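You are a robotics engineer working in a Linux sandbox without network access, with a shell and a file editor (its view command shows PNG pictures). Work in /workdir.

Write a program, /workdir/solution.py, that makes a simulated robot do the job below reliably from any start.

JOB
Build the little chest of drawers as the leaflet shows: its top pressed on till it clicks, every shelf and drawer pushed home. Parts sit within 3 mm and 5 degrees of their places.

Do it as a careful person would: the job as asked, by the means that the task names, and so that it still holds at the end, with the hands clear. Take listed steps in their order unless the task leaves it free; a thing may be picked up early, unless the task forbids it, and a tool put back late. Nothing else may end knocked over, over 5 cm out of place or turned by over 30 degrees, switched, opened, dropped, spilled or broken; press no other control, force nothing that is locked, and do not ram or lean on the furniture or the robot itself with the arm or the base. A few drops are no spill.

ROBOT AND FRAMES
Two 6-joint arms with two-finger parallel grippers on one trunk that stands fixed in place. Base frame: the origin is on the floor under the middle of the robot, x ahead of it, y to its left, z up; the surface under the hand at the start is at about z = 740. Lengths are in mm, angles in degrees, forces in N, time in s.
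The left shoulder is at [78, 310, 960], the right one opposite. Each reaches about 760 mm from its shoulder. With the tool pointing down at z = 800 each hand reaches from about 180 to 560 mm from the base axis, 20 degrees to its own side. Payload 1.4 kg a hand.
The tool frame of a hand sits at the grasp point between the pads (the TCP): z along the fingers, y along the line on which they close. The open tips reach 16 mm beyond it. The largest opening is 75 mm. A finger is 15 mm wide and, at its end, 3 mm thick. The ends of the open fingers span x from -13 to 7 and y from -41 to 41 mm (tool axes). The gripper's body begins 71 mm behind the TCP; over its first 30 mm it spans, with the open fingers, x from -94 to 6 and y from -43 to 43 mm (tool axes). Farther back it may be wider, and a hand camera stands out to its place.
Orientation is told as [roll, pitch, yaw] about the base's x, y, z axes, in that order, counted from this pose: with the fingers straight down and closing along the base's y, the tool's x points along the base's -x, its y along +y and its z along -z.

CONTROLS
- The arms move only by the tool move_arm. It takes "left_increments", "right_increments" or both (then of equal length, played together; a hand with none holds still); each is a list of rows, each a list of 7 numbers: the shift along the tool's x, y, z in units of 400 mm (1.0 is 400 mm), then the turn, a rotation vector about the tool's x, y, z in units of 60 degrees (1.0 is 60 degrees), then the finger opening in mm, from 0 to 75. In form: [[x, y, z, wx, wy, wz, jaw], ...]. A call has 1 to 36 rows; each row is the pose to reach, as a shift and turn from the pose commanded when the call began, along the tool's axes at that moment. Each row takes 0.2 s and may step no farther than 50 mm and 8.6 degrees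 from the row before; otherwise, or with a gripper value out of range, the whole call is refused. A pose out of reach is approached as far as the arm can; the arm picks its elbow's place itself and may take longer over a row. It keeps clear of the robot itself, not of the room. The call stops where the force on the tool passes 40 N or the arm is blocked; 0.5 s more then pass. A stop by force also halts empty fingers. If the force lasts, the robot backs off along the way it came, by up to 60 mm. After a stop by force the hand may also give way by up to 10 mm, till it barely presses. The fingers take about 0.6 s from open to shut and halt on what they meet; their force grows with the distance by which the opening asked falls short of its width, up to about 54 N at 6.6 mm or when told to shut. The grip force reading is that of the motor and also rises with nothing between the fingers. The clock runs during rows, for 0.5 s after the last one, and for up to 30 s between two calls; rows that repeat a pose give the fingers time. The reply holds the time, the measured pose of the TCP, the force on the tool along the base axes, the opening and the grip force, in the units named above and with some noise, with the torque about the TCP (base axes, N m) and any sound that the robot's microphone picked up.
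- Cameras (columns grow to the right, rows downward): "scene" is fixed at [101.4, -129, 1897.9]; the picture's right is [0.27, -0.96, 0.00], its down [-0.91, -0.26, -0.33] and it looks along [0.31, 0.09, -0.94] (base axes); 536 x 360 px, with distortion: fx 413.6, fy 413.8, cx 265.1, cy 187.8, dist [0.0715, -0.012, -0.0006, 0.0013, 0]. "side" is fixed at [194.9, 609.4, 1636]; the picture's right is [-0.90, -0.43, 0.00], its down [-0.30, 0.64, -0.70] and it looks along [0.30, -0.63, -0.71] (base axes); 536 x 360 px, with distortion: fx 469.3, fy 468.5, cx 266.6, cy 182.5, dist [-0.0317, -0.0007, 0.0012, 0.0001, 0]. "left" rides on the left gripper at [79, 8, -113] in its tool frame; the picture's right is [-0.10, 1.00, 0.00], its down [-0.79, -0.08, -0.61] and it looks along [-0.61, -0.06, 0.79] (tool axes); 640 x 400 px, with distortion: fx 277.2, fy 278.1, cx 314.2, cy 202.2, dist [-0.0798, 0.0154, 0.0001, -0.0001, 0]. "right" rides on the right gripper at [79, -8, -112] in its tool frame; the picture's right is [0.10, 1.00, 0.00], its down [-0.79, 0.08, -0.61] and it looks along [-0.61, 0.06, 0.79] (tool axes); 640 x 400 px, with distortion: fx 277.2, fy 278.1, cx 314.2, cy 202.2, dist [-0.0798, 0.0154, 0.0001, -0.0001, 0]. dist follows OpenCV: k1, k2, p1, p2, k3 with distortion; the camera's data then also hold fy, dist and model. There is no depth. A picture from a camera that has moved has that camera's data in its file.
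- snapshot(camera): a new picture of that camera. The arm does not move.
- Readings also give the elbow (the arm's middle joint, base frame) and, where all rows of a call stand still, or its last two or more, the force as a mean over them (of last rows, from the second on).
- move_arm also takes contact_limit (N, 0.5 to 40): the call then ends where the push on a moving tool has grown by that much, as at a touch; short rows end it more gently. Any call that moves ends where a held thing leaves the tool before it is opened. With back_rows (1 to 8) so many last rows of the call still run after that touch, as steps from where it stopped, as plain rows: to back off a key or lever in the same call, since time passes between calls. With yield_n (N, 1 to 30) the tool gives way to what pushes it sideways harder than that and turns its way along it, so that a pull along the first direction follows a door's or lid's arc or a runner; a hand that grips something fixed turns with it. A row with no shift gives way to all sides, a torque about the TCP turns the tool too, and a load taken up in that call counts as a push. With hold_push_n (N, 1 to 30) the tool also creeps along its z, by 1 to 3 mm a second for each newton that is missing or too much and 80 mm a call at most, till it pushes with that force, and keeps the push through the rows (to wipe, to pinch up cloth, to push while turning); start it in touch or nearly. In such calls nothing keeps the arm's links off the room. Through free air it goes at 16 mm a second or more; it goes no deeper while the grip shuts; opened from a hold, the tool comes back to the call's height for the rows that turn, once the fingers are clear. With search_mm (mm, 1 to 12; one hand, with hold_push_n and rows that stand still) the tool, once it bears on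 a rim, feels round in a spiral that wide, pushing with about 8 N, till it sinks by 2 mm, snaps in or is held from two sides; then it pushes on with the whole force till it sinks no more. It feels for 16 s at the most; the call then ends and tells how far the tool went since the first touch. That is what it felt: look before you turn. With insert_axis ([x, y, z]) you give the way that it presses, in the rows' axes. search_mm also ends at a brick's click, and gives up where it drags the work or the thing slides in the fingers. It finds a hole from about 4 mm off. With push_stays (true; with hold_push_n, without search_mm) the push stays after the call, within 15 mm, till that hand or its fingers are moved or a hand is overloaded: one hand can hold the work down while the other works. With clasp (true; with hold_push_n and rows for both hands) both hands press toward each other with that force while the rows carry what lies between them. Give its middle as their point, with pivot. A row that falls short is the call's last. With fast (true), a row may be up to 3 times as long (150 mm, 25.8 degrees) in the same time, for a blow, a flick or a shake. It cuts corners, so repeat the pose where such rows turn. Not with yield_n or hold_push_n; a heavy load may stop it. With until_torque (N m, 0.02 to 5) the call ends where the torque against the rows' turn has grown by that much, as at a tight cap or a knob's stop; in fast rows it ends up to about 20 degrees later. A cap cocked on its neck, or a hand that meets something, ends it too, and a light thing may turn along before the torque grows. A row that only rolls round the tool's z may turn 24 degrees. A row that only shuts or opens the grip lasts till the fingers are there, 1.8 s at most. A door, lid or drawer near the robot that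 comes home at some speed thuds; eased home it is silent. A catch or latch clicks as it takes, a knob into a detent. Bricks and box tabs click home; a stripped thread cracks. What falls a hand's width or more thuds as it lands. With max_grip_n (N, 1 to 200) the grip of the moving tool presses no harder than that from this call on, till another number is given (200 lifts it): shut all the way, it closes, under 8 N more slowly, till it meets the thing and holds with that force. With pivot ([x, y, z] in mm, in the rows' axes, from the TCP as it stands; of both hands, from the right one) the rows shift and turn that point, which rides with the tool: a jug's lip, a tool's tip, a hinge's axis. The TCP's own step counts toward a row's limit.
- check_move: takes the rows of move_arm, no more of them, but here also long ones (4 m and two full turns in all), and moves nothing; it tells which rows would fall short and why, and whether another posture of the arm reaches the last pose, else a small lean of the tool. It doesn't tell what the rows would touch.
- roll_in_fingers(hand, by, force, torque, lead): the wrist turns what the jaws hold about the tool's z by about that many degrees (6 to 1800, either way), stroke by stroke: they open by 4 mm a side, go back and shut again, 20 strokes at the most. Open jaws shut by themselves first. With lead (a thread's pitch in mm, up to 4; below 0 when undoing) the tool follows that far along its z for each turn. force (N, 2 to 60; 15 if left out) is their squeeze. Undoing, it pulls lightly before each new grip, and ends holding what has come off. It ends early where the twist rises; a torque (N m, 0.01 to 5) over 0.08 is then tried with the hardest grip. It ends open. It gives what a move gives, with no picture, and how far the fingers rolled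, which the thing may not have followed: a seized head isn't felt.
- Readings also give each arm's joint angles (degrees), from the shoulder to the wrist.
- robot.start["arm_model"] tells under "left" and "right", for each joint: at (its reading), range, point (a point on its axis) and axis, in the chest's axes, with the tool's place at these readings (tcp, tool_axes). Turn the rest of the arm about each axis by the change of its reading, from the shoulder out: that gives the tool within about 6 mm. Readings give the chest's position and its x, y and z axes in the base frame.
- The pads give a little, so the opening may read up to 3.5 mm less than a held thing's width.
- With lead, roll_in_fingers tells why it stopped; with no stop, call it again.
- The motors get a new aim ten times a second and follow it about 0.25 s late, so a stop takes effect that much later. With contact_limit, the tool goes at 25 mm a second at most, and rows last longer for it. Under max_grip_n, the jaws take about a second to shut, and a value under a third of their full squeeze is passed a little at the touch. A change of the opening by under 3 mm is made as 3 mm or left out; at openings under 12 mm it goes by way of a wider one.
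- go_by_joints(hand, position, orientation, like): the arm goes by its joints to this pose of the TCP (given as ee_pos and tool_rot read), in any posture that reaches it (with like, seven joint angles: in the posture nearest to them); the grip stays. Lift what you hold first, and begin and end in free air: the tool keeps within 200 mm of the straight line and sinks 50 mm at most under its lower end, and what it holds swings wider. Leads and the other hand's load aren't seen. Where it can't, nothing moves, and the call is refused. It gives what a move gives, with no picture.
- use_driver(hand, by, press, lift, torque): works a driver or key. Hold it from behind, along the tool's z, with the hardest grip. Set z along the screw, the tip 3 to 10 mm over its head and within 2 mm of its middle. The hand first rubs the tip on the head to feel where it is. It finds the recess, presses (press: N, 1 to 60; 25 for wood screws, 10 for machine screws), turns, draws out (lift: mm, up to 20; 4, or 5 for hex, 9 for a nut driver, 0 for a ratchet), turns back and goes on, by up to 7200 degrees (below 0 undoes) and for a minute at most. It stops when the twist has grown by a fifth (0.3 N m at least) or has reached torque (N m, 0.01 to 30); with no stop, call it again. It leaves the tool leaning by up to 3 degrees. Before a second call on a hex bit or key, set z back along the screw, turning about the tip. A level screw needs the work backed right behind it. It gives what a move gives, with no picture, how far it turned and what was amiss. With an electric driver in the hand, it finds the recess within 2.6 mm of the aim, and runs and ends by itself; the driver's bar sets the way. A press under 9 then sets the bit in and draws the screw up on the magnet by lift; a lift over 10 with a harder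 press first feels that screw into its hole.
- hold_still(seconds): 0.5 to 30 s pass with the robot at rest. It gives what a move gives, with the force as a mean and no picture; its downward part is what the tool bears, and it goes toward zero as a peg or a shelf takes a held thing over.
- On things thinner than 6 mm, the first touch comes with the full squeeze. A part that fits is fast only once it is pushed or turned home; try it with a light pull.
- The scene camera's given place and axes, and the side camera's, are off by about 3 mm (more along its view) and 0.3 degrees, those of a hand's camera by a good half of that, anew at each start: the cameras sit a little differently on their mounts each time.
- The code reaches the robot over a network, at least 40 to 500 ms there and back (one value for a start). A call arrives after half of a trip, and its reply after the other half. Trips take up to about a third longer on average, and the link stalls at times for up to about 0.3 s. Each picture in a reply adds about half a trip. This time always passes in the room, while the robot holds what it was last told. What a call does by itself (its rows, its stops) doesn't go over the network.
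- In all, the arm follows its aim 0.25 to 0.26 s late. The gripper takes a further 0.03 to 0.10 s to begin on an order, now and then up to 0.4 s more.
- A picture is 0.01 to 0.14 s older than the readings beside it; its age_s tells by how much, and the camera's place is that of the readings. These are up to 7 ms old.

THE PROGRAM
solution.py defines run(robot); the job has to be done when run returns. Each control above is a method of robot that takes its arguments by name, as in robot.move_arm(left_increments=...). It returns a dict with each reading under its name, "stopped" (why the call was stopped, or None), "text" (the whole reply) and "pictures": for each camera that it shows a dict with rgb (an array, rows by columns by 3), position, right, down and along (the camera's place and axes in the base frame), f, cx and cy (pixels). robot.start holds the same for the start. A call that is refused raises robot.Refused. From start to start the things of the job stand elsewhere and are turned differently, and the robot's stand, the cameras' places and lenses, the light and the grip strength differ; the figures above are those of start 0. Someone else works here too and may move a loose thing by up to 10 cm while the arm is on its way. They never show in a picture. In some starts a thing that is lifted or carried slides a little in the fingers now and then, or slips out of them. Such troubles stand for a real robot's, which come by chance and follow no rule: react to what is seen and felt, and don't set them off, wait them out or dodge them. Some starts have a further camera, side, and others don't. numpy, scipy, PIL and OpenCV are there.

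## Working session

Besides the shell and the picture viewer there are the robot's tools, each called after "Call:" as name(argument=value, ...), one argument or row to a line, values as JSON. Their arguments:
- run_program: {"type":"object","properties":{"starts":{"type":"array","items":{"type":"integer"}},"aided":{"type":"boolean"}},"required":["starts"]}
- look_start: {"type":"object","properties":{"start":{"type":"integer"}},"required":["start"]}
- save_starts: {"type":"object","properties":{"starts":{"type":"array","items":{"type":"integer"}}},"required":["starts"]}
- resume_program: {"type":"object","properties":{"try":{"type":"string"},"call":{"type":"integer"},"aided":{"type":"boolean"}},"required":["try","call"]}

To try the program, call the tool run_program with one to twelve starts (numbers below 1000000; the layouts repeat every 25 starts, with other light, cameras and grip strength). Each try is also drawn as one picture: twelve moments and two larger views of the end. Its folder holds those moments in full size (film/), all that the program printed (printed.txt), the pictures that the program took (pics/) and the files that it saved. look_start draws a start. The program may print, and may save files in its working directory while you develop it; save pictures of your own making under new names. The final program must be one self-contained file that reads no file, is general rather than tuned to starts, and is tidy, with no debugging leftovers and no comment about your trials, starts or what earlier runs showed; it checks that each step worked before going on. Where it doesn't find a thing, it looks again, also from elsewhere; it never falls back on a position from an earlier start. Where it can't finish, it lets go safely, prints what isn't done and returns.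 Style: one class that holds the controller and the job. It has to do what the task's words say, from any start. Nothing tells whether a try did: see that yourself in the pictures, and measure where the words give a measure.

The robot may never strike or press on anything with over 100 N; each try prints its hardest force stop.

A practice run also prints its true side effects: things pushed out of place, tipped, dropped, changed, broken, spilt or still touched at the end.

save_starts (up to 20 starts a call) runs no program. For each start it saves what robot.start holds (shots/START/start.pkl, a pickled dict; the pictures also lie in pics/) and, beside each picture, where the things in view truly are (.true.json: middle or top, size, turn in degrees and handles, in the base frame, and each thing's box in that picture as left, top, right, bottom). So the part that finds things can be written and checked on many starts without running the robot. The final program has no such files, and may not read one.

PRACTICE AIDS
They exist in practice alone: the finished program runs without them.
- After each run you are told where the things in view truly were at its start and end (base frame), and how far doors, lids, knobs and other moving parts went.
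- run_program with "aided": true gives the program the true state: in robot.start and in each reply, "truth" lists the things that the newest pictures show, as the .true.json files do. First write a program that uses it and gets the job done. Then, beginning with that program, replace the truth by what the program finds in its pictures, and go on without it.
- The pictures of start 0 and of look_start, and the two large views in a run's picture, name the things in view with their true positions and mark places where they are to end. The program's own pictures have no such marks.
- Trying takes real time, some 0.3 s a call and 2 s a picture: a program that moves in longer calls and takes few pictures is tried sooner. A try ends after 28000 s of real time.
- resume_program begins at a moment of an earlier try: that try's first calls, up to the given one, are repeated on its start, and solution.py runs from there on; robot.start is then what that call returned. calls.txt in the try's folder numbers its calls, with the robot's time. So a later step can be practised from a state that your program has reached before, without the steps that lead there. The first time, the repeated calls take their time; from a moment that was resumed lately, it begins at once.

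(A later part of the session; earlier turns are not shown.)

```bash
cd /workdir && cat tmp/syn.py
```

```text
import sys; sys.path.insert(0,'/workdir'); sys.path.insert(0,'/workdir/tmp')
from t_plan3 import *
def outline(kind):
    lo,hi=SHAPES[kind].low,SHAPES[kind].high
    c=np.array([[lo[0],lo[1]],[hi[0],lo[1]],[hi[0],hi[1]],[lo[0],hi[1]]]); return np.c_[np.vstack([np.linspace(a,b,20) for a,b in zip(c,np.roll(c,1,0))]),np.zeros(80)]
def gap(k1,f1,k2,f2):
    def one(k1,f1,k2,f2):
        p=apply(inv(f2)@f1,outline(k1))[:,:2]; d=np.maximum(SHAPES[k2].low[:2]-p,p-SHAPES[k2].high[:2]); return np.where(d.max(1)<0,d.max(1),np.linalg.norm(np.maximum(d,0),axis=1)).min()
    return min(one(k1,f1,k2,f2),one(k2,f2,k1,f1))
NOM=[(-74,-330),(85,-160),(-75,-160),(86,-330),(86,-245),(-74,-245)]
def layout(rng,margin):
    fixed=[('plinth',at(65,-10))]+[('shelf',at(-90,142+86*k)) for k in range(4)]+[('right side',at(85,v)) for v in (277,290,334,378)]
    items=[['top',at(80,177,0,90)]]+[['drawer',at(*p)] for p in NOM]
    for i in rng.permutation(7):
        if rng.random()<(.6 if i else .5):
            for _ in range(60):
                kind=items[i][0]; c=items[i][1][:2,3]+rng.uniform(-230,230,2)
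                f=at(*c,0,rng.uniform(-180,180)); m=apply(f,(-8*(i>0),0,0))
                p=apply(f,outline(kind))
                if not(-165<m[0]<165 and -432<m[1]<260 and p[:,0].min()>-205 and p[:,0].max()<200): continue
                if all(gap(kind,f,k,g)>margin for k,g in fixed+[x for j,x in enumerate(items) if j!=i]): items[i][1]=f; break
    return items
if __name__=='__main__':
  if sys.argv[1]=='gaps':
    for n in range(25):
        b=world(n); B=inv(b.board.local); it=[('drawer',B@d.local) for d in b.drawers]+[('plinth',at(65,-10)),('shelf',at(-90,142))]
        print(n,sorted(round(gap(*it[i],*it[j])) for i in range(6) for j in range(i+1,8))[:3],end='; ')
    sys.exit()
  for seed in range(int(sys.argv[1]),int(sys.argv[2])):
    rng=np.random.default_rng(seed); b=prep(seed%25); t0=time.time()
    B=[(415,-50),(415,-100),(465,-100),(465,-150),(465,-200),(415,-150),(465,-50),(465,-250)][rng.choice(8,p=[.15,.15,.16,.15,.2,.07,.06,.06])]
    items=layout(rng,float(sys.argv[3])); b.board.local=at(*B,749)
    for k,s in enumerate(b.shelves): b.put(s,None,b.board.local@at(-90,142+86*k,9),1,1)
    b.put(b.plinth,None,b.board.local@at(65,-10),1,1)
    for t,(k,f) in zip([b.top]+b.drawers,items): b.put(t,None,b.board.local@f,1,1)
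    b.scan=lambda:None; b.look=lambda arm:SimpleNamespace(trusted=True)
    for a in b.arms: b.park(a)
    errs=[]; ok=True
    for name,step,*args in list(b.steps())[1:-1]:
        for b.mishaps in range(8):
            try: step(*args); break
            except RuntimeError as e:
                errs.append('%s: %s'%(name,e)); b.recover()
        else: ok=False; break
        b.log.append('|')
    f=items[0][1]
    print(seed,'OK' if ok else 'FAIL',B,'top',f[:2,3].astype(int),round(heading(f)),'site',(inv(b.board.local)@b.plinth.local)[:2,3].astype(int),round(heading(b.plinth.local)),len(errs),sorted(set(errs)),''.join(b.log),'%.0fs'%(time.time()-t0),flush=True)
```

```bash
cd /workdir && (nohup nice -n 19 python tmp/syn.py 0 30 12 > tmp/syn_a.txt 2>&1 &) ; sleep 1; echo started
```

```text
started
```

Call:
run_program(
  starts=[2220,2221,2222,2223,2224],
)

```text
start 2220: the program ran to its end; ended at 1853 s after 860 calls; force stops 0; side effects: none; picture: runs/039_start2220/film.png
truly, at the start (base frame, mm): chest side middle [556.0, 178.0, 833.0], turned -90.0 degrees; chest divider middle [550.0, 134.0, 833.0], turned -90.0 degrees; chest side middle [556.0, 90.0, 833.0], turned -90.0 degrees; chest back panel middle [550.0, 217.0, 820.0], turned 0.0 degrees; chest shelf middle [375.0, 200.0, 761.0], turned -90.0 degrees; chest shelf middle [375.0, 114.0, 761.0], turned -90.0 degrees; chest shelf middle [375.0, 28.0, 761.0], turned -90.0 degrees; chest shelf middle [375.0, -58.0, 761.0], turned -90.0 degrees; blue screw drawer middle [384.0, -563.0, 768.0], turned -23.0 degrees; blue screw drawer middle [350.0, -291.0, 768.0], turned -159.0 degrees; yellow screw drawer middle [349.0, -150.0, 768.0], turned 103.0 degrees; yellow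 screw drawer middle [560.0, -579.0, 768.0], turned 73.0 degrees; red screw drawer middle [581.0, -410.0, 768.0], turned -107.0 degrees; red screw drawer middle [383.0, -445.0, 768.0], turned -90.0 degrees; chest top middle [545.0, -23.0, 771.0], turned 0.0 degrees; chest parts board middle [465.0, -200.0, 755.0], turned -90.0 degrees
truly, at the end (base frame, mm): chest side middle [583.0, -122.0, 835.0], turned -139.0 degrees; chest divider middle [529.0, -161.0, 835.0], turned -139.0 degrees; chest side middle [484.0, -209.0, 835.0], turned -139.0 degrees; chest back panel middle [570.0, -208.0, 838.0], turned -139.0 degrees; chest shelf middle [554.0, -139.0, 861.0], turned -139.0 degrees; chest shelf middle [505.0, -183.0, 861.0], turned -139.0 degrees; chest shelf middle [555.0, -140.0, 815.0], turned -139.0 degrees; chest shelf middle [505.0, -183.0, 815.0], turned -139.0 degrees; blue screw drawer middle [551.0, -134.0, 792.0], turned -139.0 degrees; blue screw drawer middle [501.0, -178.0, 792.0], turned -139.0 degrees; yellow screw drawer middle [501.0, -178.0, 837.0], turned -139.0 degrees; yellow screw drawer middle [550.0, -135.0, 837.0], turned -139.0 degrees; red screw drawer middle [501.0, -178.0, 883.0], turned -139.0 degrees; red screw drawer middle [551.0, -135.0, 883.0], turned -139.0 degrees; chest top middle [529.0, -161.0, 926.0], turned 41.0 degrees
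While trying to press the top on, the top slipped.
While trying to slide a blue drawer in, the drawer is not where it was.
While trying to slide a blue drawer in, the drawer is not where it was.
While trying to slide a yellow drawer in, the drawer has slid in the fingers.
While trying to slide a red drawer in, the drawer slipped.
While trying to slide a red drawer in, the drawer slipped.

start 2221: the program ran to its end; ended at 2020 s after 827 calls; force stops 0; side effects: none; picture: runs/039_start2221/film.png
truly, at the start (base frame, mm): chest side middle [506.0, 278.0, 833.0], turned -90.0 degrees; chest divider middle [500.0, 234.0, 833.0], turned -90.0 degrees; chest side middle [506.0, 190.0, 833.0], turned -90.0 degrees; chest back panel middle [500.0, 317.0, 820.0], turned 0.0 degrees; chest shelf middle [325.0, 300.0, 761.0], turned -90.0 degrees; chest shelf middle [325.0, 214.0, 761.0], turned -90.0 degrees; chest shelf middle [325.0, 128.0, 761.0], turned -90.0 degrees; chest shelf middle [325.0, 42.0, 761.0], turned -90.0 degrees; blue screw drawer middle [267.0, -489.0, 768.0], turned 158.0 degrees; blue screw drawer middle [492.0, -260.0, 768.0], turned -90.0 degrees; yellow screw drawer middle [300.0, -264.0, 768.0], turned -176.0 degrees; yellow screw drawer middle [511.0, -458.0, 768.0], turned -95.0 degrees; red screw drawer middle [493.0, -345.0, 768.0], turned -90.0 degrees; red screw drawer middle [376.0, -441.0, 768.0], turned 3.0 degrees; chest top middle [495.0, 77.0, 771.0], turned 0.0 degrees; chest parts board middle [415.0, -100.0, 755.0], turned -90.0 degrees
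truly, at the end (base frame, mm): chest side middle [533.0, -50.0, 835.0], turned -134.0 degrees; chest divider middle [482.0, -93.0, 835.0], turned -134.0 degrees; chest side middle [441.0, -145.0, 835.0], turned -134.0 degrees; chest back panel middle [527.0, -137.0, 838.0], turned -134.0 degrees; chest shelf middle [506.0, -71.0, 861.0], turned -134.0 degrees; chest shelf middle [461.0, -118.0, 861.0], turned -134.0 degrees; chest shelf middle [506.0, -70.0, 815.0], turned -134.0 degrees; chest shelf middle [461.0, -118.0, 815.0], turned -134.0 degrees; blue screw drawer middle [501.0, -65.0, 792.0], turned -134.0 degrees; blue screw drawer middle [455.0, -114.0, 792.0], turned -134.0 degrees; yellow screw drawer middle [455.0, -114.0, 837.0], turned -134.0 degrees; yellow screw drawer middle [502.0, -65.0, 837.0], turned -134.0 degrees; red screw drawer middle [455.0, -114.0, 883.0], turned -134.0 degrees; red screw drawer middle [502.0, -65.0, 883.0], turned -134.0 degrees; chest top middle [482.0, -93.0, 926.0], turned 46.0 degrees; hinge box middle [310.0, -735.0, 748.0], turned -6.0 degrees

start 2222: the program ran to its end; ended at 1820 s after 809 calls; force stops 0; side effects: none; picture: runs/039_start2222/film.png
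truly, at the start (base frame, mm): chest side middle [556.0, 178.0, 833.0], turned -90.0 degrees; chest divider middle [550.0, 134.0, 833.0], turned -90.0 degrees; chest side middle [556.0, 90.0, 833.0], turned -90.0 degrees; chest back panel middle [550.0, 217.0, 820.0], turned 0.0 degrees; chest shelf middle [375.0, 200.0, 761.0], turned -90.0 degrees; chest shelf middle [375.0, 114.0, 761.0], turned -90.0 degrees; chest shelf middle [375.0, 28.0, 761.0], turned -90.0 degrees; chest shelf middle [375.0, -58.0, 761.0], turned -90.0 degrees; blue screw drawer middle [331.0, -560.0, 768.0], turned 126.0 degrees; blue screw drawer middle [348.0, -137.0, 768.0], turned 93.0 degrees; yellow screw drawer middle [324.0, -271.0, 768.0], turned 22.0 degrees; yellow screw drawer middle [535.0, -620.0, 768.0], turned 156.0 degrees; red screw drawer middle [565.0, -479.0, 768.0], turned 109.0 degrees; red screw drawer middle [383.0, -445.0, 768.0], turned -90.0 degrees; chest top middle [545.0, -23.0, 771.0], turned 0.0 degrees; chest parts board middle [465.0, -200.0, 755.0], turned -90.0 degrees
truly, at the end (base frame, mm): chest side middle [587.0, -110.0, 835.0], turned -135.0 degrees; chest divider middle [536.0, -152.0, 835.0], turned -135.0 degrees; chest side middle [493.0, -202.0, 835.0], turned -135.0 degrees; chest back panel middle [580.0, -196.0, 838.0], turned -135.0 degrees; chest shelf middle [560.0, -129.0, 861.0], turned -135.0 degrees; chest shelf middle [513.0, -174.0, 861.0], turned -136.0 degrees; chest shelf middle [560.0, -130.0, 815.0], turned -135.0 degrees; chest shelf middle [513.0, -175.0, 815.0], turned -136.0 degrees; blue screw drawer middle [556.0, -124.0, 792.0], turned -135.0 degrees; blue screw drawer middle [508.0, -171.0, 792.0], turned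 -135.0 degrees; yellow screw drawer middle [508.0, -171.0, 837.0], turned -136.0 degrees; yellow screw drawer middle [555.0, -124.0, 837.0], turned -135.0 degrees; red screw drawer middle [556.0, -124.0, 883.0], turned -135.0 degrees; red screw drawer middle [508.0, -171.0, 883.0], turned -135.0 degrees; chest top middle [536.0, -151.0, 926.0], turned 45.0 degrees

start 2223: the program ran to its end; ended at 1888 s after 854 calls; force stops 0; side effects: none; picture: runs/039_start2223/film.png
truly, at the start (base frame, mm): chest side middle [556.0, 178.0, 833.0], turned -90.0 degrees; chest divider middle [550.0, 134.0, 833.0], turned -90.0 degrees; chest side middle [556.0, 90.0, 833.0], turned -90.0 degrees; chest back panel middle [550.0, 217.0, 820.0], turned 0.0 degrees; chest shelf middle [375.0, 200.0, 761.0], turned -90.0 degrees; chest shelf middle [375.0, 114.0, 761.0], turned -90.0 degrees; chest shelf middle [375.0, 28.0, 761.0], turned -90.0 degrees; chest shelf middle [375.0, -58.0, 761.0], turned -90.0 degrees; blue screw drawer middle [383.0, -530.0, 768.0], turned -90.0 degrees; blue screw drawer middle [542.0, -360.0, 768.0], turned -90.0 degrees; yellow screw drawer middle [313.0, -180.0, 768.0], turned -5.0 degrees; yellow screw drawer middle [564.0, -526.0, 768.0], turned -91.0 degrees; red screw drawer middle [458.0, -607.0, 768.0], turned 86.0 degrees; red screw drawer middle [379.0, -425.0, 768.0], turned 44.0 degrees; chest top middle [545.0, -23.0, 771.0], turned 0.0 degrees; chest parts board middle [465.0, -200.0, 755.0], turned -90.0 degrees
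truly, at the end (base frame, mm): chest side middle [583.0, -113.0, 835.0], turned -134.0 degrees; chest divider middle [533.0, -156.0, 835.0], turned -134.0 degrees; chest side middle [492.0, -208.0, 835.0], turned -134.0 degrees; chest back panel middle [578.0, -200.0, 838.0], turned -134.0 degrees; chest shelf middle [557.0, -134.0, 861.0], turned -134.0 degrees; chest shelf middle [512.0, -181.0, 861.0], turned -134.0 degrees; chest shelf middle [556.0, -134.0, 815.0], turned -134.0 degrees; chest shelf middle [511.0, -181.0, 815.0], turned -134.0 degrees; blue screw drawer middle [506.0, -177.0, 792.0], turned -134.0 degrees; blue screw drawer middle [552.0, -128.0, 792.0], turned -134.0 degrees; yellow screw drawer middle [552.0, -129.0, 837.0], turned -134.0 degrees; yellow screw drawer middle [506.0, -176.0, 837.0], turned -134.0 degrees; red screw drawer middle [552.0, -128.0, 883.0], turned -134.0 degrees; red screw drawer middle [506.0, -177.0, 883.0], turned -134.0 degrees; chest top middle [533.0, -156.0, 926.0], turned 46.0 degrees

start 2224: the program ran to its end; ended at 1670 s after 791 calls; force stops 0; side effects: none; picture: runs/039_start2224/film.png
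truly, at the start (base frame, mm): chest side middle [556.0, 228.0, 833.0], turned -90.0 degrees; chest divider middle [550.0, 184.0, 833.0], turned -90.0 degrees; chest side middle [556.0, 140.0, 833.0], turned -90.0 degrees; chest back panel middle [550.0, 267.0, 820.0], turned 0.0 degrees; chest shelf middle [375.0, 250.0, 761.0], turned -90.0 degrees; chest shelf middle [375.0, 164.0, 761.0], turned -90.0 degrees; chest shelf middle [375.0, 78.0, 761.0], turned -90.0 degrees; chest shelf middle [375.0, -8.0, 761.0], turned -90.0 degrees; blue screw drawer middle [351.0, -516.0, 768.0], turned 78.0 degrees; blue screw drawer middle [392.0, -157.0, 768.0], turned -171.0 degrees; yellow screw drawer middle [369.0, -295.0, 768.0], turned 90.0 degrees; yellow screw drawer middle [518.0, -516.0, 768.0], turned -161.0 degrees; red screw drawer middle [543.0, -395.0, 768.0], turned -90.0 degrees; red screw drawer middle [383.0, -395.0, 768.0], turned -90.0 degrees; chest top middle [545.0, 27.0, 771.0], turned 0.0 degrees; chest parts board middle [465.0, -150.0, 755.0], turned -90.0 degrees
truly, at the end (base frame, mm): chest side middle [597.0, -76.0, 835.0], turned -139.0 degrees; chest divider middle [544.0, -115.0, 835.0], turned -139.0 degrees; chest side middle [498.0, -163.0, 835.0], turned -139.0 degrees; chest back panel middle [585.0, -161.0, 838.0], turned -139.0 degrees; chest shelf middle [569.0, -94.0, 861.0], turned -139.0 degrees; chest shelf middle [520.0, -137.0, 861.0], turned -139.0 degrees; chest shelf middle [569.0, -94.0, 815.0], turned -139.0 degrees; chest shelf middle [519.0, -137.0, 815.0], turned -139.0 degrees; blue screw drawer middle [515.0, -132.0, 792.0], turned -139.0 degrees; blue screw drawer middle [565.0, -88.0, 792.0], turned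 -139.0 degrees; yellow screw drawer middle [565.0, -88.0, 837.0], turned -139.0 degrees; yellow screw drawer middle [515.0, -131.0, 837.0], turned -139.0 degrees; red screw drawer middle [515.0, -132.0, 883.0], turned -139.0 degrees; red screw drawer middle [565.0, -88.0, 883.0], turned -139.0 degrees; chest top middle [543.0, -114.0, 926.0], turned 42.0 degrees; hinge box middle [360.0, -785.0, 748.0], turned -6.0 degrees
```

View /workdir/runs/039_start2220/film.png

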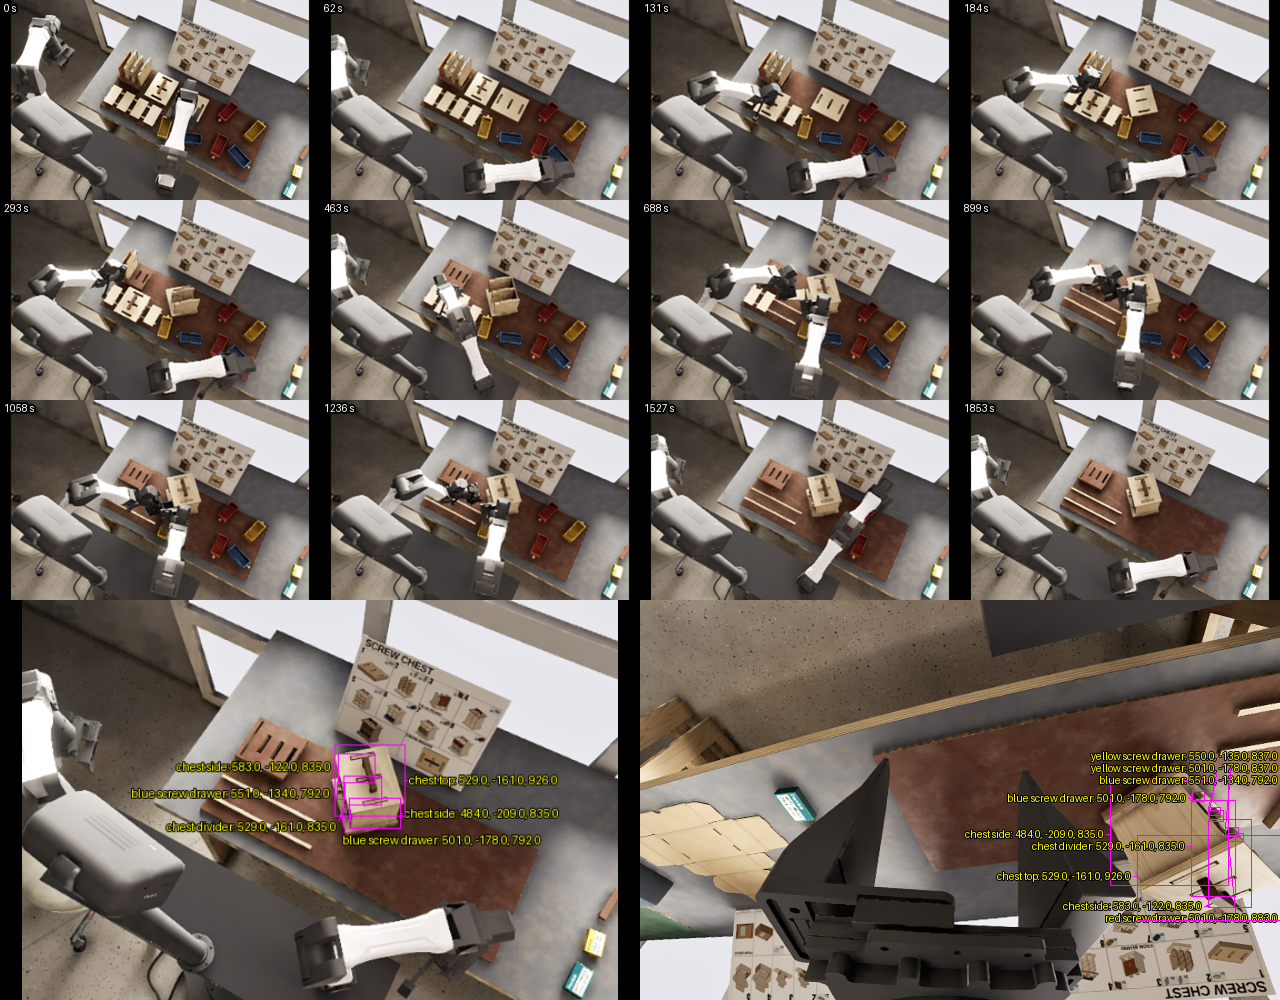

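```bash
cd /workdir; cut -c1-330 tmp/syn_a.txt; for r in 037 038 039; do for d in runs/${r}_start*; do echo "== $d: $(grep -c . $d/printed.txt 2>/dev/null)"; cat $d/printed.txt | cut -c1-140; done; done | grep -v ': 0$'
```

```text
0 OK (465, -200) top [ 80 177] 90 site [63 49] -45 0 [] ltF4|rpF0|lrF0^100|ldF0^100|llF0^100|lb0^100rbF0H|rtF2|lsF2|lsF2|lsF2|lsF2|rd1ldF0|rd0ldF0|rd0ldF0|rd2ldF0|rd2ldF0|rd0ldF0| 83s
1 OK (465, -150) top [ 80 177] 90 site [63 69] -40 0 [] ltF2|rpF0|lrF0^100|ldF0^100|llF0^100|lb0^100rbF0H|rtF4|lsF2|lsF2|lsF2|lsF2|rd0ldF0|rd0ldF0|rd1ld9ldF0|rd2ldF0|rd12ldF0|rd0ldF0| 69s
2 OK (415, -100) top [ 80 177] 90 site [75  9] -45 0 [] ltF0|rpF0|lrF0^100|ldF0^100|llF0^100|lb0^100rbF0H|rtF2|ls0lsF0|ls0lsF0|ls0lsF0|ls0lsF0|rd0ldF0|ld2ldF0|rd0ldF0|rd8ldF0|rd0ldF0|rd2ldF0| 55s
3 OK (415, -50) top [ 80 177] 90 site [85  0] -50 0 [] ltF0|rpF0|lrF0^100|ldF0^100|llF0^100|lb0^100rbF0H|rtF2|ls0lsF0|ls0lsF0|ls0lsF0|ls0lsF0|rd50ldF0|ld32ldF0|rd0ldF0|rd0ldF0|rd0ldF0|rd40ldF0| 50s
4 OK (465, -250) top [ 80 177] 90 site [ 63 109] -40 0 [] ltF6|rpF0|lrF0^100|ldF0^100|llF0^100|lb0^100rbF0H|rtF2|lsF2|lsF2|lsF2|lsF2|rd0ldF0|rd1ldF0|rd0ldF0|rd4ldF0|rd2ldF0|rd1ldF0| 50s
5 OK (465, -200) top [ 80 177] 90 site [63 49] -45 0 [] ltF4|rpF0|lrF0^100|ldF0^100|llF0^100|lb0^100rbF0H|rtF2|lsF2|lsF2|lsF2|lsF2|rd1ldF0|ldF0|rd0ldF0|rd53ldF0|rd2ldF0|rd2ldF0| 42s
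6 OK (465, -150) top [ 80 177] 90 site [63  9] -45 0 [] ltF2|rpF0|lrF0^100|ldF0^100|llF0^100|lb0^100rbF0H|rtF2|lsF2|lsF2|lsF2|lsF2|rd0ldF0|ld50ldF0|ldF0|rd42ldF0|rd0ldF0|rd0ldF0| 43s
7 OK (465, -200) top [ 86 175] -91 site [75 49] -45 0 [] ltF4|rpF0|lrF0^100|ldF0^100|llF0^100|lb0^100rbF0H|rtF2|lsF2|lsF2|lsF1|lsF1|rd0ldF0|rd0ldF0|rd0ldF0|rd2ldF0|rd2ldF0|rd13ldF2| 42s
8 OK (465, -100) top [ 80 177] 90 site [63 39] -45 0 [] ltF2|rpF0|lrF0^100|ldF0^100|llF0^100|lb0^100rbF0H|rtF6|lsF2|lsF2|lsF2|lsF2|rd9ld1ldF0|rd0ldF0|ld53ldF0|rd2ldF0|rd9ld1ldF0|ldF0| 47s
9 OK (415, -150) top [ 80 177] 90 site [75 49] -45 0 [] ltF0|rpF0|lrF0^100|ldF0^100|llF0^100|lb0^100rbF0H|rtF2|ls6lsF0|ls0lsF0|ls0lsF0|ls0lsF0|rd0ldF0|rd0ldF0|rd0ldF0|rd9ld48ldF0|rd0ldF0|ld4ldF0| 47s
10 OK (465, -250) top [ 80 177] 90 site [ 63 109] -40 0 [] ltF6|rpF0|lrF0^100|ldF0^100|llF0^100|lb0^100rbF0H|rtF2|lsF2|lsF2|lsF2|lsF2|rd52ldF0|rd2ldF0|rd0ldF0|rd1ldF0|rd4ldF0|rd0ldF0| 42s
11 OK (415, -50) top [ 80 177] 90 site [ 85 -10] -50 0 [] ltF0|rpF0|lrF0^100|ldF0^100|llF0^100|lb0^100rbF0H|rtF2|ls0lsF0|ls0lsF0|ls0lsF0|ls0lsF0|rd0ldF0|rd52ldF0|ldF0|rd0ldF0|rd0ldF0|rd0ldF0| 42s
12 OK (415, -100) top [ 80 177] 90 site [75  9] -45 0 [] ltF0|rpF0|lrF0^100|ldF0^100|llF0^100|lb0^100rbF0H|rtF2|ls0lsF0|ls0lsF0|ls0lsF0|ls0lsF0|rd48ldF0|rd24ldF0|ldF0|rd0ldF0|rd0ldF0|rd0ldF0| 46s
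13 OK (415, -150) top [ 80 177] 90 site [75 49] -45 0 [] ltF0|rpF0|lrF0^100|ldF0^100|llF0^100|lb0^100rbF0H|rtF2|ls6lsF0|ls0lsF0|ls0lsF0|ls0lsF0|rd0ldF0|rd0ldF0|rd0ldF0|rd9ld48ldF0|rd2ldF0|rd0ldF0| 47s
14 OK (415, -150) top [ 80 177] 90 site [75 49] -45 0 [] ltF0|rpF0|lrF0^100|ldF0^100|llF0^100|lb0^100rbF0H|rtF2|ls6lsF0|ls0lsF0|ls0lsF0|ls0lsF0|rd0ldF0|rd2ldF0|rd0ldF0|rd0ldF0|rd9ld48ldF0|rd0ldF0| 45s
15 OK (465, -200) top [ 80 177] 90 site [63 49] -45 0 [] ltF4|rpF0|lrF0^100|ldF0^100|llF0^100|lb0^100rbF0H|rtF2|lsF2|lsF2|lsF2|lsF2|rd4ldF0|rd0ldF0|ldF0|rd0ldF0|rd2ldF0|rd0ldF0| 42s
16 OK (465, -150) top [ 80 177] 90 site [63 49] -45 0 [] ltF2|rpF0|lrF0^100|ldF0^100|llF0^100|lb0^100rbF0H|rtF2|lsF2|lsF2|lsF2|lsF2|rd0ldF0|ld48ldF0|rd0ldF0|rd3ld1ldF0|rd1ld1ldF0|rd0ldF0| 46s
17 OK (415, -150) top [ 80 177] 90 site [75 49] -45 0 [] ltF0|rpF0|lrF0^100|ldF0^100|llF0^100|lb0^100rbF0H|rtF2|ls6lsF0|ls0lsF0|ls0lsF0|ls0lsF0|rd0ldF0|rd0ldF0|rd0ldF0|rd0ldF0|rd0ldF0|rd2ldF0| 43s
18 OK (465, -100) top [ 80 177] 90 site [63 39] -45 0 [] ltF2|rpF0|lrF0^100|ldF0^100|llF0^100|lb0^100rbF0H|rtF6|lsF2|lsF2|lsF2|lsF2|rd15ldF0|ld50ldF0|rd0ldF0|rd0ldF0|rd9ld1ldF0|rd0ldF0| 42s
19 OK (465, -100) top [ 80 177] 90 site [63 39] -45 0 [] ltF2|rpF0|lrF0^100|ldF0^100|llF0^100|lb0^100rbF0H|rtF6|lsF2|lsF2|lsF2|lsF2|rd9ld1ldF0|rd0ldF0|rd28ldF0|rd4ldF0|rd0ldF0|rd0ldF0| 45s
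20 OK (415, -100) top [ 80 177] 90 site [75  9] -45 0 [] ltF0|rpF0|lrF0^100|ldF0^100|llF0^100|lb0^100rbF0H|rtF2|ls0lsF0|ls0lsF0|ls0lsF0|ls0lsF0|rd0ldF0|rd24ldF0|ldF1|rd48ldF0|rd0ldF0|rd0ldF0| 42s
21 FAIL (465, -200) top [ 80 177] 90 site [63 49] -45 8 ['slide a yellow drawer in: no hand can get at the drawer'] ltF4|rpF0|lrF0^100|ldF0^100|llF0^100|lb0^100rbF0H|rtF2|lsF2|lsF2|lsF2|lsF2|rd0ldF0|rd4ldF0|rd0ldF0| 39s
22 OK (465, -100) top [ 80 177] 90 site [63 39] -45 0 [] ltF2|rpF0|lrF0^100|ldF0^100|llF0^100|lb0^100rbF0H|rtF6|lsF2|lsF2|lsF2|lsF2|rd9ld1ldF0|ld22ldF0|rd0ldF0|rd2ldF0|rd9ld1ldF0|rd0ldF0| 42s
23 OK (465, -200) top [ 80 177] 90 site [63 49] -45 0 [] ltF4|rpF0|lrF0^100|ldF0^100|llF0^100|lb0^100rbF0H|rtF2|lsF2|lsF2|lsF2|lsF2|rd0ldF0|rd0ldF0|rd0ldF0|rd2ldF0|rd2ldF0|rd3ldF0| 44s
24 OK (465, -100) top [ 80 177] 90 site [63 39] -45 0 [] ltF2|rpF0|lrF0^100|ldF0^100|llF0^100|lb0^100rbF0H|rtF6|lsF2|lsF2|lsF2|lsF2|rd9ld1ldF0|rd0ldF0|rd0ldF0|rd53ld1ldF0|ldF0|rd0ldF0| 40s
25 OK (415, -100) top [ 80 177] 90 site [75  9] -45 0 [] ltF0|rpF0|lrF0^100|ldF0^100|llF0^100|lb0^100rbF0H|rtF2|ls0lsF0|ls0lsF0|ls0lsF0|ls0lsF0|rd0ldF0|ldF0|ld2ldF0|rd0ldF0|rd0ldF0|rd0ldF0| 37s
26 OK (465, -150) top [ 80 177] 90 site [63 49] -45 0 [] ltF2|rpF0|lrF0^100|ldF0^100|llF0^100|lb0^100rbF0H|rtF2|lsF2|lsF2|lsF2|lsF2|rd1ld1ldF0|rd0ldF0|rd0ldF0|rd3ld1ldF0|rd0ldF0|ld50ldF0| 41s
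== runs/037_start2200: 1
While trying to slide a yellow drawer in, the drawer slipped.
== runs/037_start2201: 1
While trying to stand the left side, the left side has slid in the fingers.
== runs/037_start2202: 1
While trying to slide a wood shelf in, the shelf slipped.
== runs/037_start2204: 2
While trying to stand the divider, the divider has slid in the fingers.
While trying to slide a blue drawer in, the drawer slipped.
== runs/037_start2207: 1
While trying to slide a red drawer in, the drawer slipped.
== runs/038_start2211: 3
While trying to slide a red drawer in, the drawer is not where it was.
While trying to slide a red drawer in, the drawer is not where it was.
While trying to slide a red drawer in, the drawer has slid in the fingers.
== runs/038_start2212: 1
While trying to slide a yellow drawer in, the drawer is not where it was.
== runs/038_start2213: 1
While trying to slide a yellow drawer in, the drawer is not where it was.
== runs/038_start2214: 3
While trying to slide a blue drawer in, the drawer slipped.
While trying to slide a red drawer in, the drawer is not where it was.
While trying to slide a red drawer in, the drawer is not where it was.
== runs/038_start2215: 1
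While trying to slide a red drawer in, the drawer is not where it was.
== runs/038_start2218: 1
While trying to slide a yellow drawer in, the drawer is not where it was.
== runs/039_start2220: 6
While trying to press the top on, the top slipped.
While trying to slide a blue drawer in, the drawer is not where it was.
While trying to slide a blue drawer in, the drawer is not where it was.
While trying to slide a yellow drawer in, the drawer has slid in the fingers.
While trying to slide a red drawer in, the drawer slipped.
While trying to slide a red drawer in, the drawer slipped.
```

```bash
cd /workdir && (nohup python tmp/syn.py 30 80 12 > tmp/syn_b.txt 2>&1 &) ; (nohup python tmp/syn.py 80 130 12 > tmp/syn_c.txt 2>&1 &); wc -l s/*; cat s/g_*.py
```

```text
   458 s/a_geometry.py
   166 s/b_pictures.py
   289 s/c_arms.py
   515 s/d_seeing.py
   167 s/e_paths.py
   454 s/f_hands.py
   200 s/g_job.py
     4 s/h_run.py
  2253 total

    # ------------------------------------------------------------ the job

    def stash_top(self):
        """Lays the top on the shelves, where the right hand reaches it. That makes room for the chest."""
        top = self.top
        self.free_hands(top)
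        for _ in range(5):
            if not holder(top):
                self.face(top, -90)
                self.pick_up(top)
            if self.lay_aside(holder(top), 2):
                return
            self.hand_over(holder(top))
        raise RuntimeError("the top does not get out of the way")

    def choose_site(self):
        """A place for the chest that is clear of the other parts and that both arms can work at."""
        sites = np.array([self.board.local @ at(u, v, 0, yaw)
                          for yaw in (-45, -40, -50, -35) for u in (64, 76, 86) for v in range(150, -40, -10)])
        rim = SKINS["plinth"][SKINS["plinth"][:, 2] == PLINTH_HEIGHT]
        merits = 1.5 * self.clearance(rim, sites, [self.plinth])
        for hand, poses in WORK_POSES.items():
            for tool in poses:
                merits = np.minimum(merits, self.reach_margin(self.arms[HANDS.index(hand)], sites @ tool))
        return sites[merits.argmax()]

    def place_plinth(self):
        arm, plinth, site = self.right, self.plinth, self.choose_site()
        if not arm.load:
            self.face(plinth, heading(site))
            merits = self.grip_merits(arm, plinth, PLINTH_GRIPS, plinth.local, [site])
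            if merits.max() < 0:
                raise RuntimeError("the right hand cannot get at the plinth")
            self.grasp(arm, plinth, PLINTH_GRIPS[self.choose(merits)])
        shifted = pose(self.place(plinth)[:3, :3], site[:3, 3])
        self.carry(arm, at(z=5) @ self.place(plinth), at(z=5) @ shifted, at(z=5) @ site, step=20)
        self.carry(arm, at(z=-3) @ site)
        self.release(arm, opening=58)
        self.put(plinth, None, at(*plinth.local[:2, 3], BOARD_TOP, heading(plinth.local)), .4, .15)
        self.let_move(plinth, 2.5, 2.5)
        self.move(arm, at(z=50) @ self.tool(arm), step=20)
        self.look(arm)
        distance, angle = apart(plinth.local, site)
        if not plinth.known or distance > 12 or angle > 6:
            raise RuntimeError("the plinth did not get to its place")

    def stand_upright(self, upright, seat):
        arm = self.obtain(upright, [self.chest() @ seat @ at(z=z) for z in (0, 60)])
        self.insert(arm, seat, UPRIGHT_ENTRY, apply(seat, (0, 0, 96)), (90, 75, 60, 105))
        for force in (2, 3, 4, 5):
            self.feed(arm, seat, [(at(-1, 0, 6), 1), (at(), 4), (at(), 6)], (1, 1, 0, 1.5), (0, 0, -force))
            self.look_both(arm, upright)
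            if self.offset(upright, seat)[2] < 4:
                break
        self.release(arm, self.plinth)
        self.move(arm, self.tool(arm) @ at(z=-50), step=20)
        self.verify(arm, upright, seat, (5, 5, 3))

    def fit_back(self, back, seat):
        if back.parent is self.plinth:
            self.grasp(self.right, back, BACK_GRIPS[0])
            self.withdraw(self.right, seat, BACK_ENTRY)
        arm = self.obtain(back, [self.chest() @ seat @ at(z=22) @ BACK_ENTRY.stops[0][0]])
        arm.opening = 22
        self.insert(arm, seat, BACK_ENTRY, (61, 0, 160), (0, -15, 15, -30))
        self.release(arm, self.plinth)
        self.move(arm, self.tool(arm) @ at(z=-50), step=20)
        self.verify(arm, back, seat, (5, 5, 8))

    def fit_top(self):
        arm, top, seat = self.right, self.top, TOP_SEAT
        if not self.clicked():
            if top.parent is self.plinth:
                self.put(top, None, self.place(top), 3, 3)
            self.obtain(top, [self.chest() @ at(z=25) @ seat])
            self.insert(arm, seat, TOP_ENTRY, (0, 0, 150), (0, -15, 15, -30))
            for force in range(18, 40, 3):
                if not self.clicked():
                    self.press(arm, (0, 0, -force))
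            if not self.clicked():
                raise RuntimeError("the top does not click")
        if arm.load:
            self.release(arm, self.plinth)
            self.move(arm, self.tool(arm) @ at(z=-50), step=20)
        self.verify(arm, top, seat, 6)

    def clicked(self):
        """Whether the top has snapped on, and not popped off since."""
        return self.heard.rfind("snap") > self.heard.rfind("pop")

    def slide_in(self, thing, seat):
        """Feeds a shelf or drawer in as far as the hand has room, and pushes it home."""
        arm = self.left
        if thing.parent is not self.plinth:
            self.obtain(thing, [self.chest() @ seat @ at(x) for x in (-160, -60)])
            plan = SHELF_ENTRY if thing.kind == "shelf" else DRAWER_ENTRIES[thing.colour]
            self.insert(arm, seat, plan, apply(seat, (-85, 0, 15)), (90, 75, 60, 105))
            self.release(arm, self.plinth)
            self.put(thing, self.plinth, seat @ at(self.offset(thing, seat)[0]), (2, .5, .6), .6)
            self.move(arm, at(*self.chest()[:3, :3] @ (-65, 0, 5)) @ self.tool(arm), step=20)
            if self.look_both(arm, thing) < .25:
                self.put(thing, None, self.place(thing), 3, 3)
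                self.look_both(arm, thing)
                raise RuntimeError(f"the {thing.kind} did not stay in")
        else:
            self.watch(self.right, self.chest() @ seat @ at(-85, 0, 15), (90, 75, 60, 105))
        self.push_home(thing, seat)

    def inspect(self, seats):
        """Looks from both sides whether the shelves and drawers have stayed home, and pushes those that have not."""
        for thing, seat in seats:
            self.put(thing, self.plinth, seat, (1.1, .3, .3), .2)
        doubted = set(range(len(seats)))
        for arm, yaws in ((self.left, (-25, -15, -35, 0)), (self.right, (45, 55, 35, 65))):
            self.park(self.other(arm))
            self.watch(arm, self.chest() @ at(-60, 0, 90), yaws, (45, 35, 25), (200, 240, 280))
            doubted &= {number for number, (thing, _) in enumerate(seats) if thing.support < .35}
        for number, (thing, seat) in enumerate(seats):
            if self.offset(thing, seat)[0] < -1.5 or (number in doubted and thing.kind == "drawer"):
                self.put(thing, self.plinth, seat @ at(-5), (2, .3, .3), .2)
                self.slide_in(thing, seat)

    def steps(self):
        """The leaflet's steps, each as a name, a method and its arguments."""
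        yield "look the parts over", self.survey
        yield "lay the top aside", self.stash_top
        yield "set the plinth", self.place_plinth
        for upright, y in zip(self.uprights, (-PITCH, 0, PITCH)):
            yield f"stand the {upright.kind}", self.stand_upright, upright, at(0, y, PLINTH_HEIGHT)
        yield "slide the back down", self.fit_back, self.back, BACK_SEAT
        yield "press the top on", self.fit_top
        self.shelves.sort(key=lambda shelf: shelf.local[1, 3])
        seats = [(shelf, at(0, y, PLINTH_HEIGHT + z + .5))
                 for shelf, (z, y) in zip(self.shelves, product(GROOVES, (-33, 33)))]
        seats += [(drawer, at(0, y, PLINTH_HEIGHT + DRAWER_FLOORS[drawer.colour] + .4))
                  for drawer, y in zip(self.drawers, (-33, 33) * 3)]
        for thing, seat in seats:
            yield f"slide a {thing.colour} {thing.kind} in", self.slide_in, thing, seat
        yield "check the chest", self.inspect, seats

    def recover(self):
        """Draws the hands back into free air after a mishap."""
        for arm in self.arms:
            try:
                if self.clearance(self.moving_points(arm), self.tool(arm)[None])[0] < 10:
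                    self.move(arm, at(z=30) @ self.tool(arm) if arm.haven is None else arm.haven, step=20)
            except RuntimeError as trouble:
                print(f"While backing off, {trouble}.")
            self.get_in_step(arm)

    def take_stock(self):
        """Finds what has been lost from sight, so that it is not run into."""
        for arm in self.arms:
            if arm.load and not arm.load.known:
                self.lay_aside(arm)
        for thing in self.things:
            if thing.fallen or self.mishaps == 2:
                self.locate(thing)
        if not all(thing.known for thing in self.things):
            self.scan()
        self.locate(self.plinth)

    def attempt(self, name, step, *arguments):
        for self.mishaps in range(8):
            try:
                if self.board.known:
                    self.take_stock()
                if "pop" in self.heard and not self.clicked():
                    self.fit_top()
                step(*arguments)
                return True
            except (RuntimeError, ValueError) as trouble:
                print(f"While trying to {name}, {trouble}.")
                self.recover()
        return False

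    def let_go(self, arm, patient):
        """Takes a hand away. What it holds is put down or, failing that, lowered as far as there is room and let go."""
        if arm.load and patient:
            self.lay_aside(arm)
        elif arm.load:
            tools = np.array([at(z=-way) @ self.tool(arm) for way in range(0, 300, 5)])
            room = np.minimum(self.clearance(self.moving_points(arm), tools) - 2, self.reach_margin(arm, tools))
            self.move(arm, tools[max((np.minimum.accumulate(room) > 0).sum() - 1, 0)], step=15)
            self.release(arm, opening=75)
            self.move(arm, self.tool(arm) @ at(z=-50), step=20)
        self.park(arm)

    def build(self):
        for name, *step in self.steps():
            if not self.attempt(name, *step):
                print(f"Not done: {name}, and all that follows.")
                break
        for patient, arm in product((True, True, False, False), self.arms):
            try:
                self.let_go(arm, patient)
            except RuntimeError as trouble:
                print(f"While clearing the {arm.hand} hand, {trouble}.")
                self.recover()
```

```bash
cd /workdir && cat s/h_*.py; cat tmp/t_plan3.py
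```

```text
def run(robot):
    ChestBuilder(robot).build()
import sys; sys.path.insert(0,'/workdir'); sys.path.insert(0,'/workdir/tmp')
from t_plan2 import *
import os; SHOW=os.environ.get('SHOW')
def prep(n):
    b=world(n); b.mishaps=0
    for t in b.things: t.fallen=False; t.guided=False; t.tumbled=False
    for a in b.arms: a.focus=np.zeros(3); a.in_step=True; a.width=0
    def follow(arm,path,tremor=None,push=None):
        arm.joints=np.array(path[-1]); arm.command=arm.joints.copy(); arm.gap=arm.jaw if not arm.load else arm.gap
    b.follow=follow
    b.look=lambda arm: None
    def set_jaw(arm,jaw,rows=4):
        arm.jaw=float(jaw); arm.gap=b._w if jaw==0 else jaw
    b.set_jaw=set_jaw
    g0=b.grasp
    def grasp(arm,thing,grip):
        b._w=grip.width-1
        k=[i for i,g in enumerate(FITTING_GRIPS.get(thing.kind,(0,PLINTH_GRIPS))[1]) if g is grip]
        k='F%d'%k[0] if k else [i for i,g in enumerate(all_grips(thing.kind)) if g is grip][0]
        b.log.append('%s%s%s%s'%(arm.hand[0],thing.kind[0],k,'H' if holder(thing) else ''))
        g0(arm,thing,grip)
    b.grasp=grasp
    l0=b.lift
    def lift(arm,thing,grip):
        z=b.place(thing)[2,3]; l0(arm,thing,grip)
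        if thing.kind not in FACE_HEIGHT: b.log.append('^%.0f'%(b.place(thing)[2,3]-z))
    b.lift=lift
    r0=b.route
    def route(arm,goal,points):
        t=time.process_time(); r=r0(arm,goal,points); b.rt.append((time.process_time()-t,len(r)))
        if arm.load and arm.load.kind in ('drawer','shelf') and SHOW:
            q=np.vstack([np.linspace(p,q,8) for p,q in zip(r,r[1:])]); P=apply(inv(b.board.local),forward(arm,q)[0][:,:3,3]); k=P[:,2].argmax()
            if arm.hand=='right' or len(r)>2: print('  ',arm.hand[0],arm.load.kind[0],len(r),P[0].astype(int),'top',P[k].astype(int),'u',P[:,0].min().astype(int),P[:,0].max().astype(int),'%.1fs'%b.rt[-1][0])
        return r
    b.route=route
    b.log=[]; b.rt=[]
    b.heard=''
    def press(arm,f): b.heard='snap'
    b.press=press
    b.look_both=lambda arm,thing: 1.
    def verify(arm,thing,seat,tol): b.put(thing,b.plinth,seat,.4,.3)
    b.verify=verify
    t0=b.try_entry
    def try_entry(arm,seat,plan,sc):
        t0(arm,seat,plan,sc); b.settle(arm,b.chest()@seat@plan.goal@inv(arm.load.local),1,1); return True
    b.try_entry=try_entry
    for t in b.things: t.support=1
    return b
if __name__=='__main__':
  for n in map(int,sys.argv[1:]):
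    b=prep(n); t0=time.time()
    b.put(b.top,None,b.board.local@at(80,177,0,-90),1,1)
    for a in b.arms: b.park(a)
    for name,step,*args in list(b.steps())[1:]:
        try: step(*args)
        except RuntimeError as e:
            b.log.append('!!%s: %s'%(name,e))
            break
        b.log.append('|')
    C=b.plinth.local
    print(n,'b',b.board.local[:2,3].astype(int),'site',(inv(b.board.local)@C)[:2,3].astype(int),round(heading(C)),''.join(b.log),'routes %d max %.1fs'%(len(b.rt),max(b.rt)[0]),'%.0fs'%(time.time()-t0),flush=True)
```

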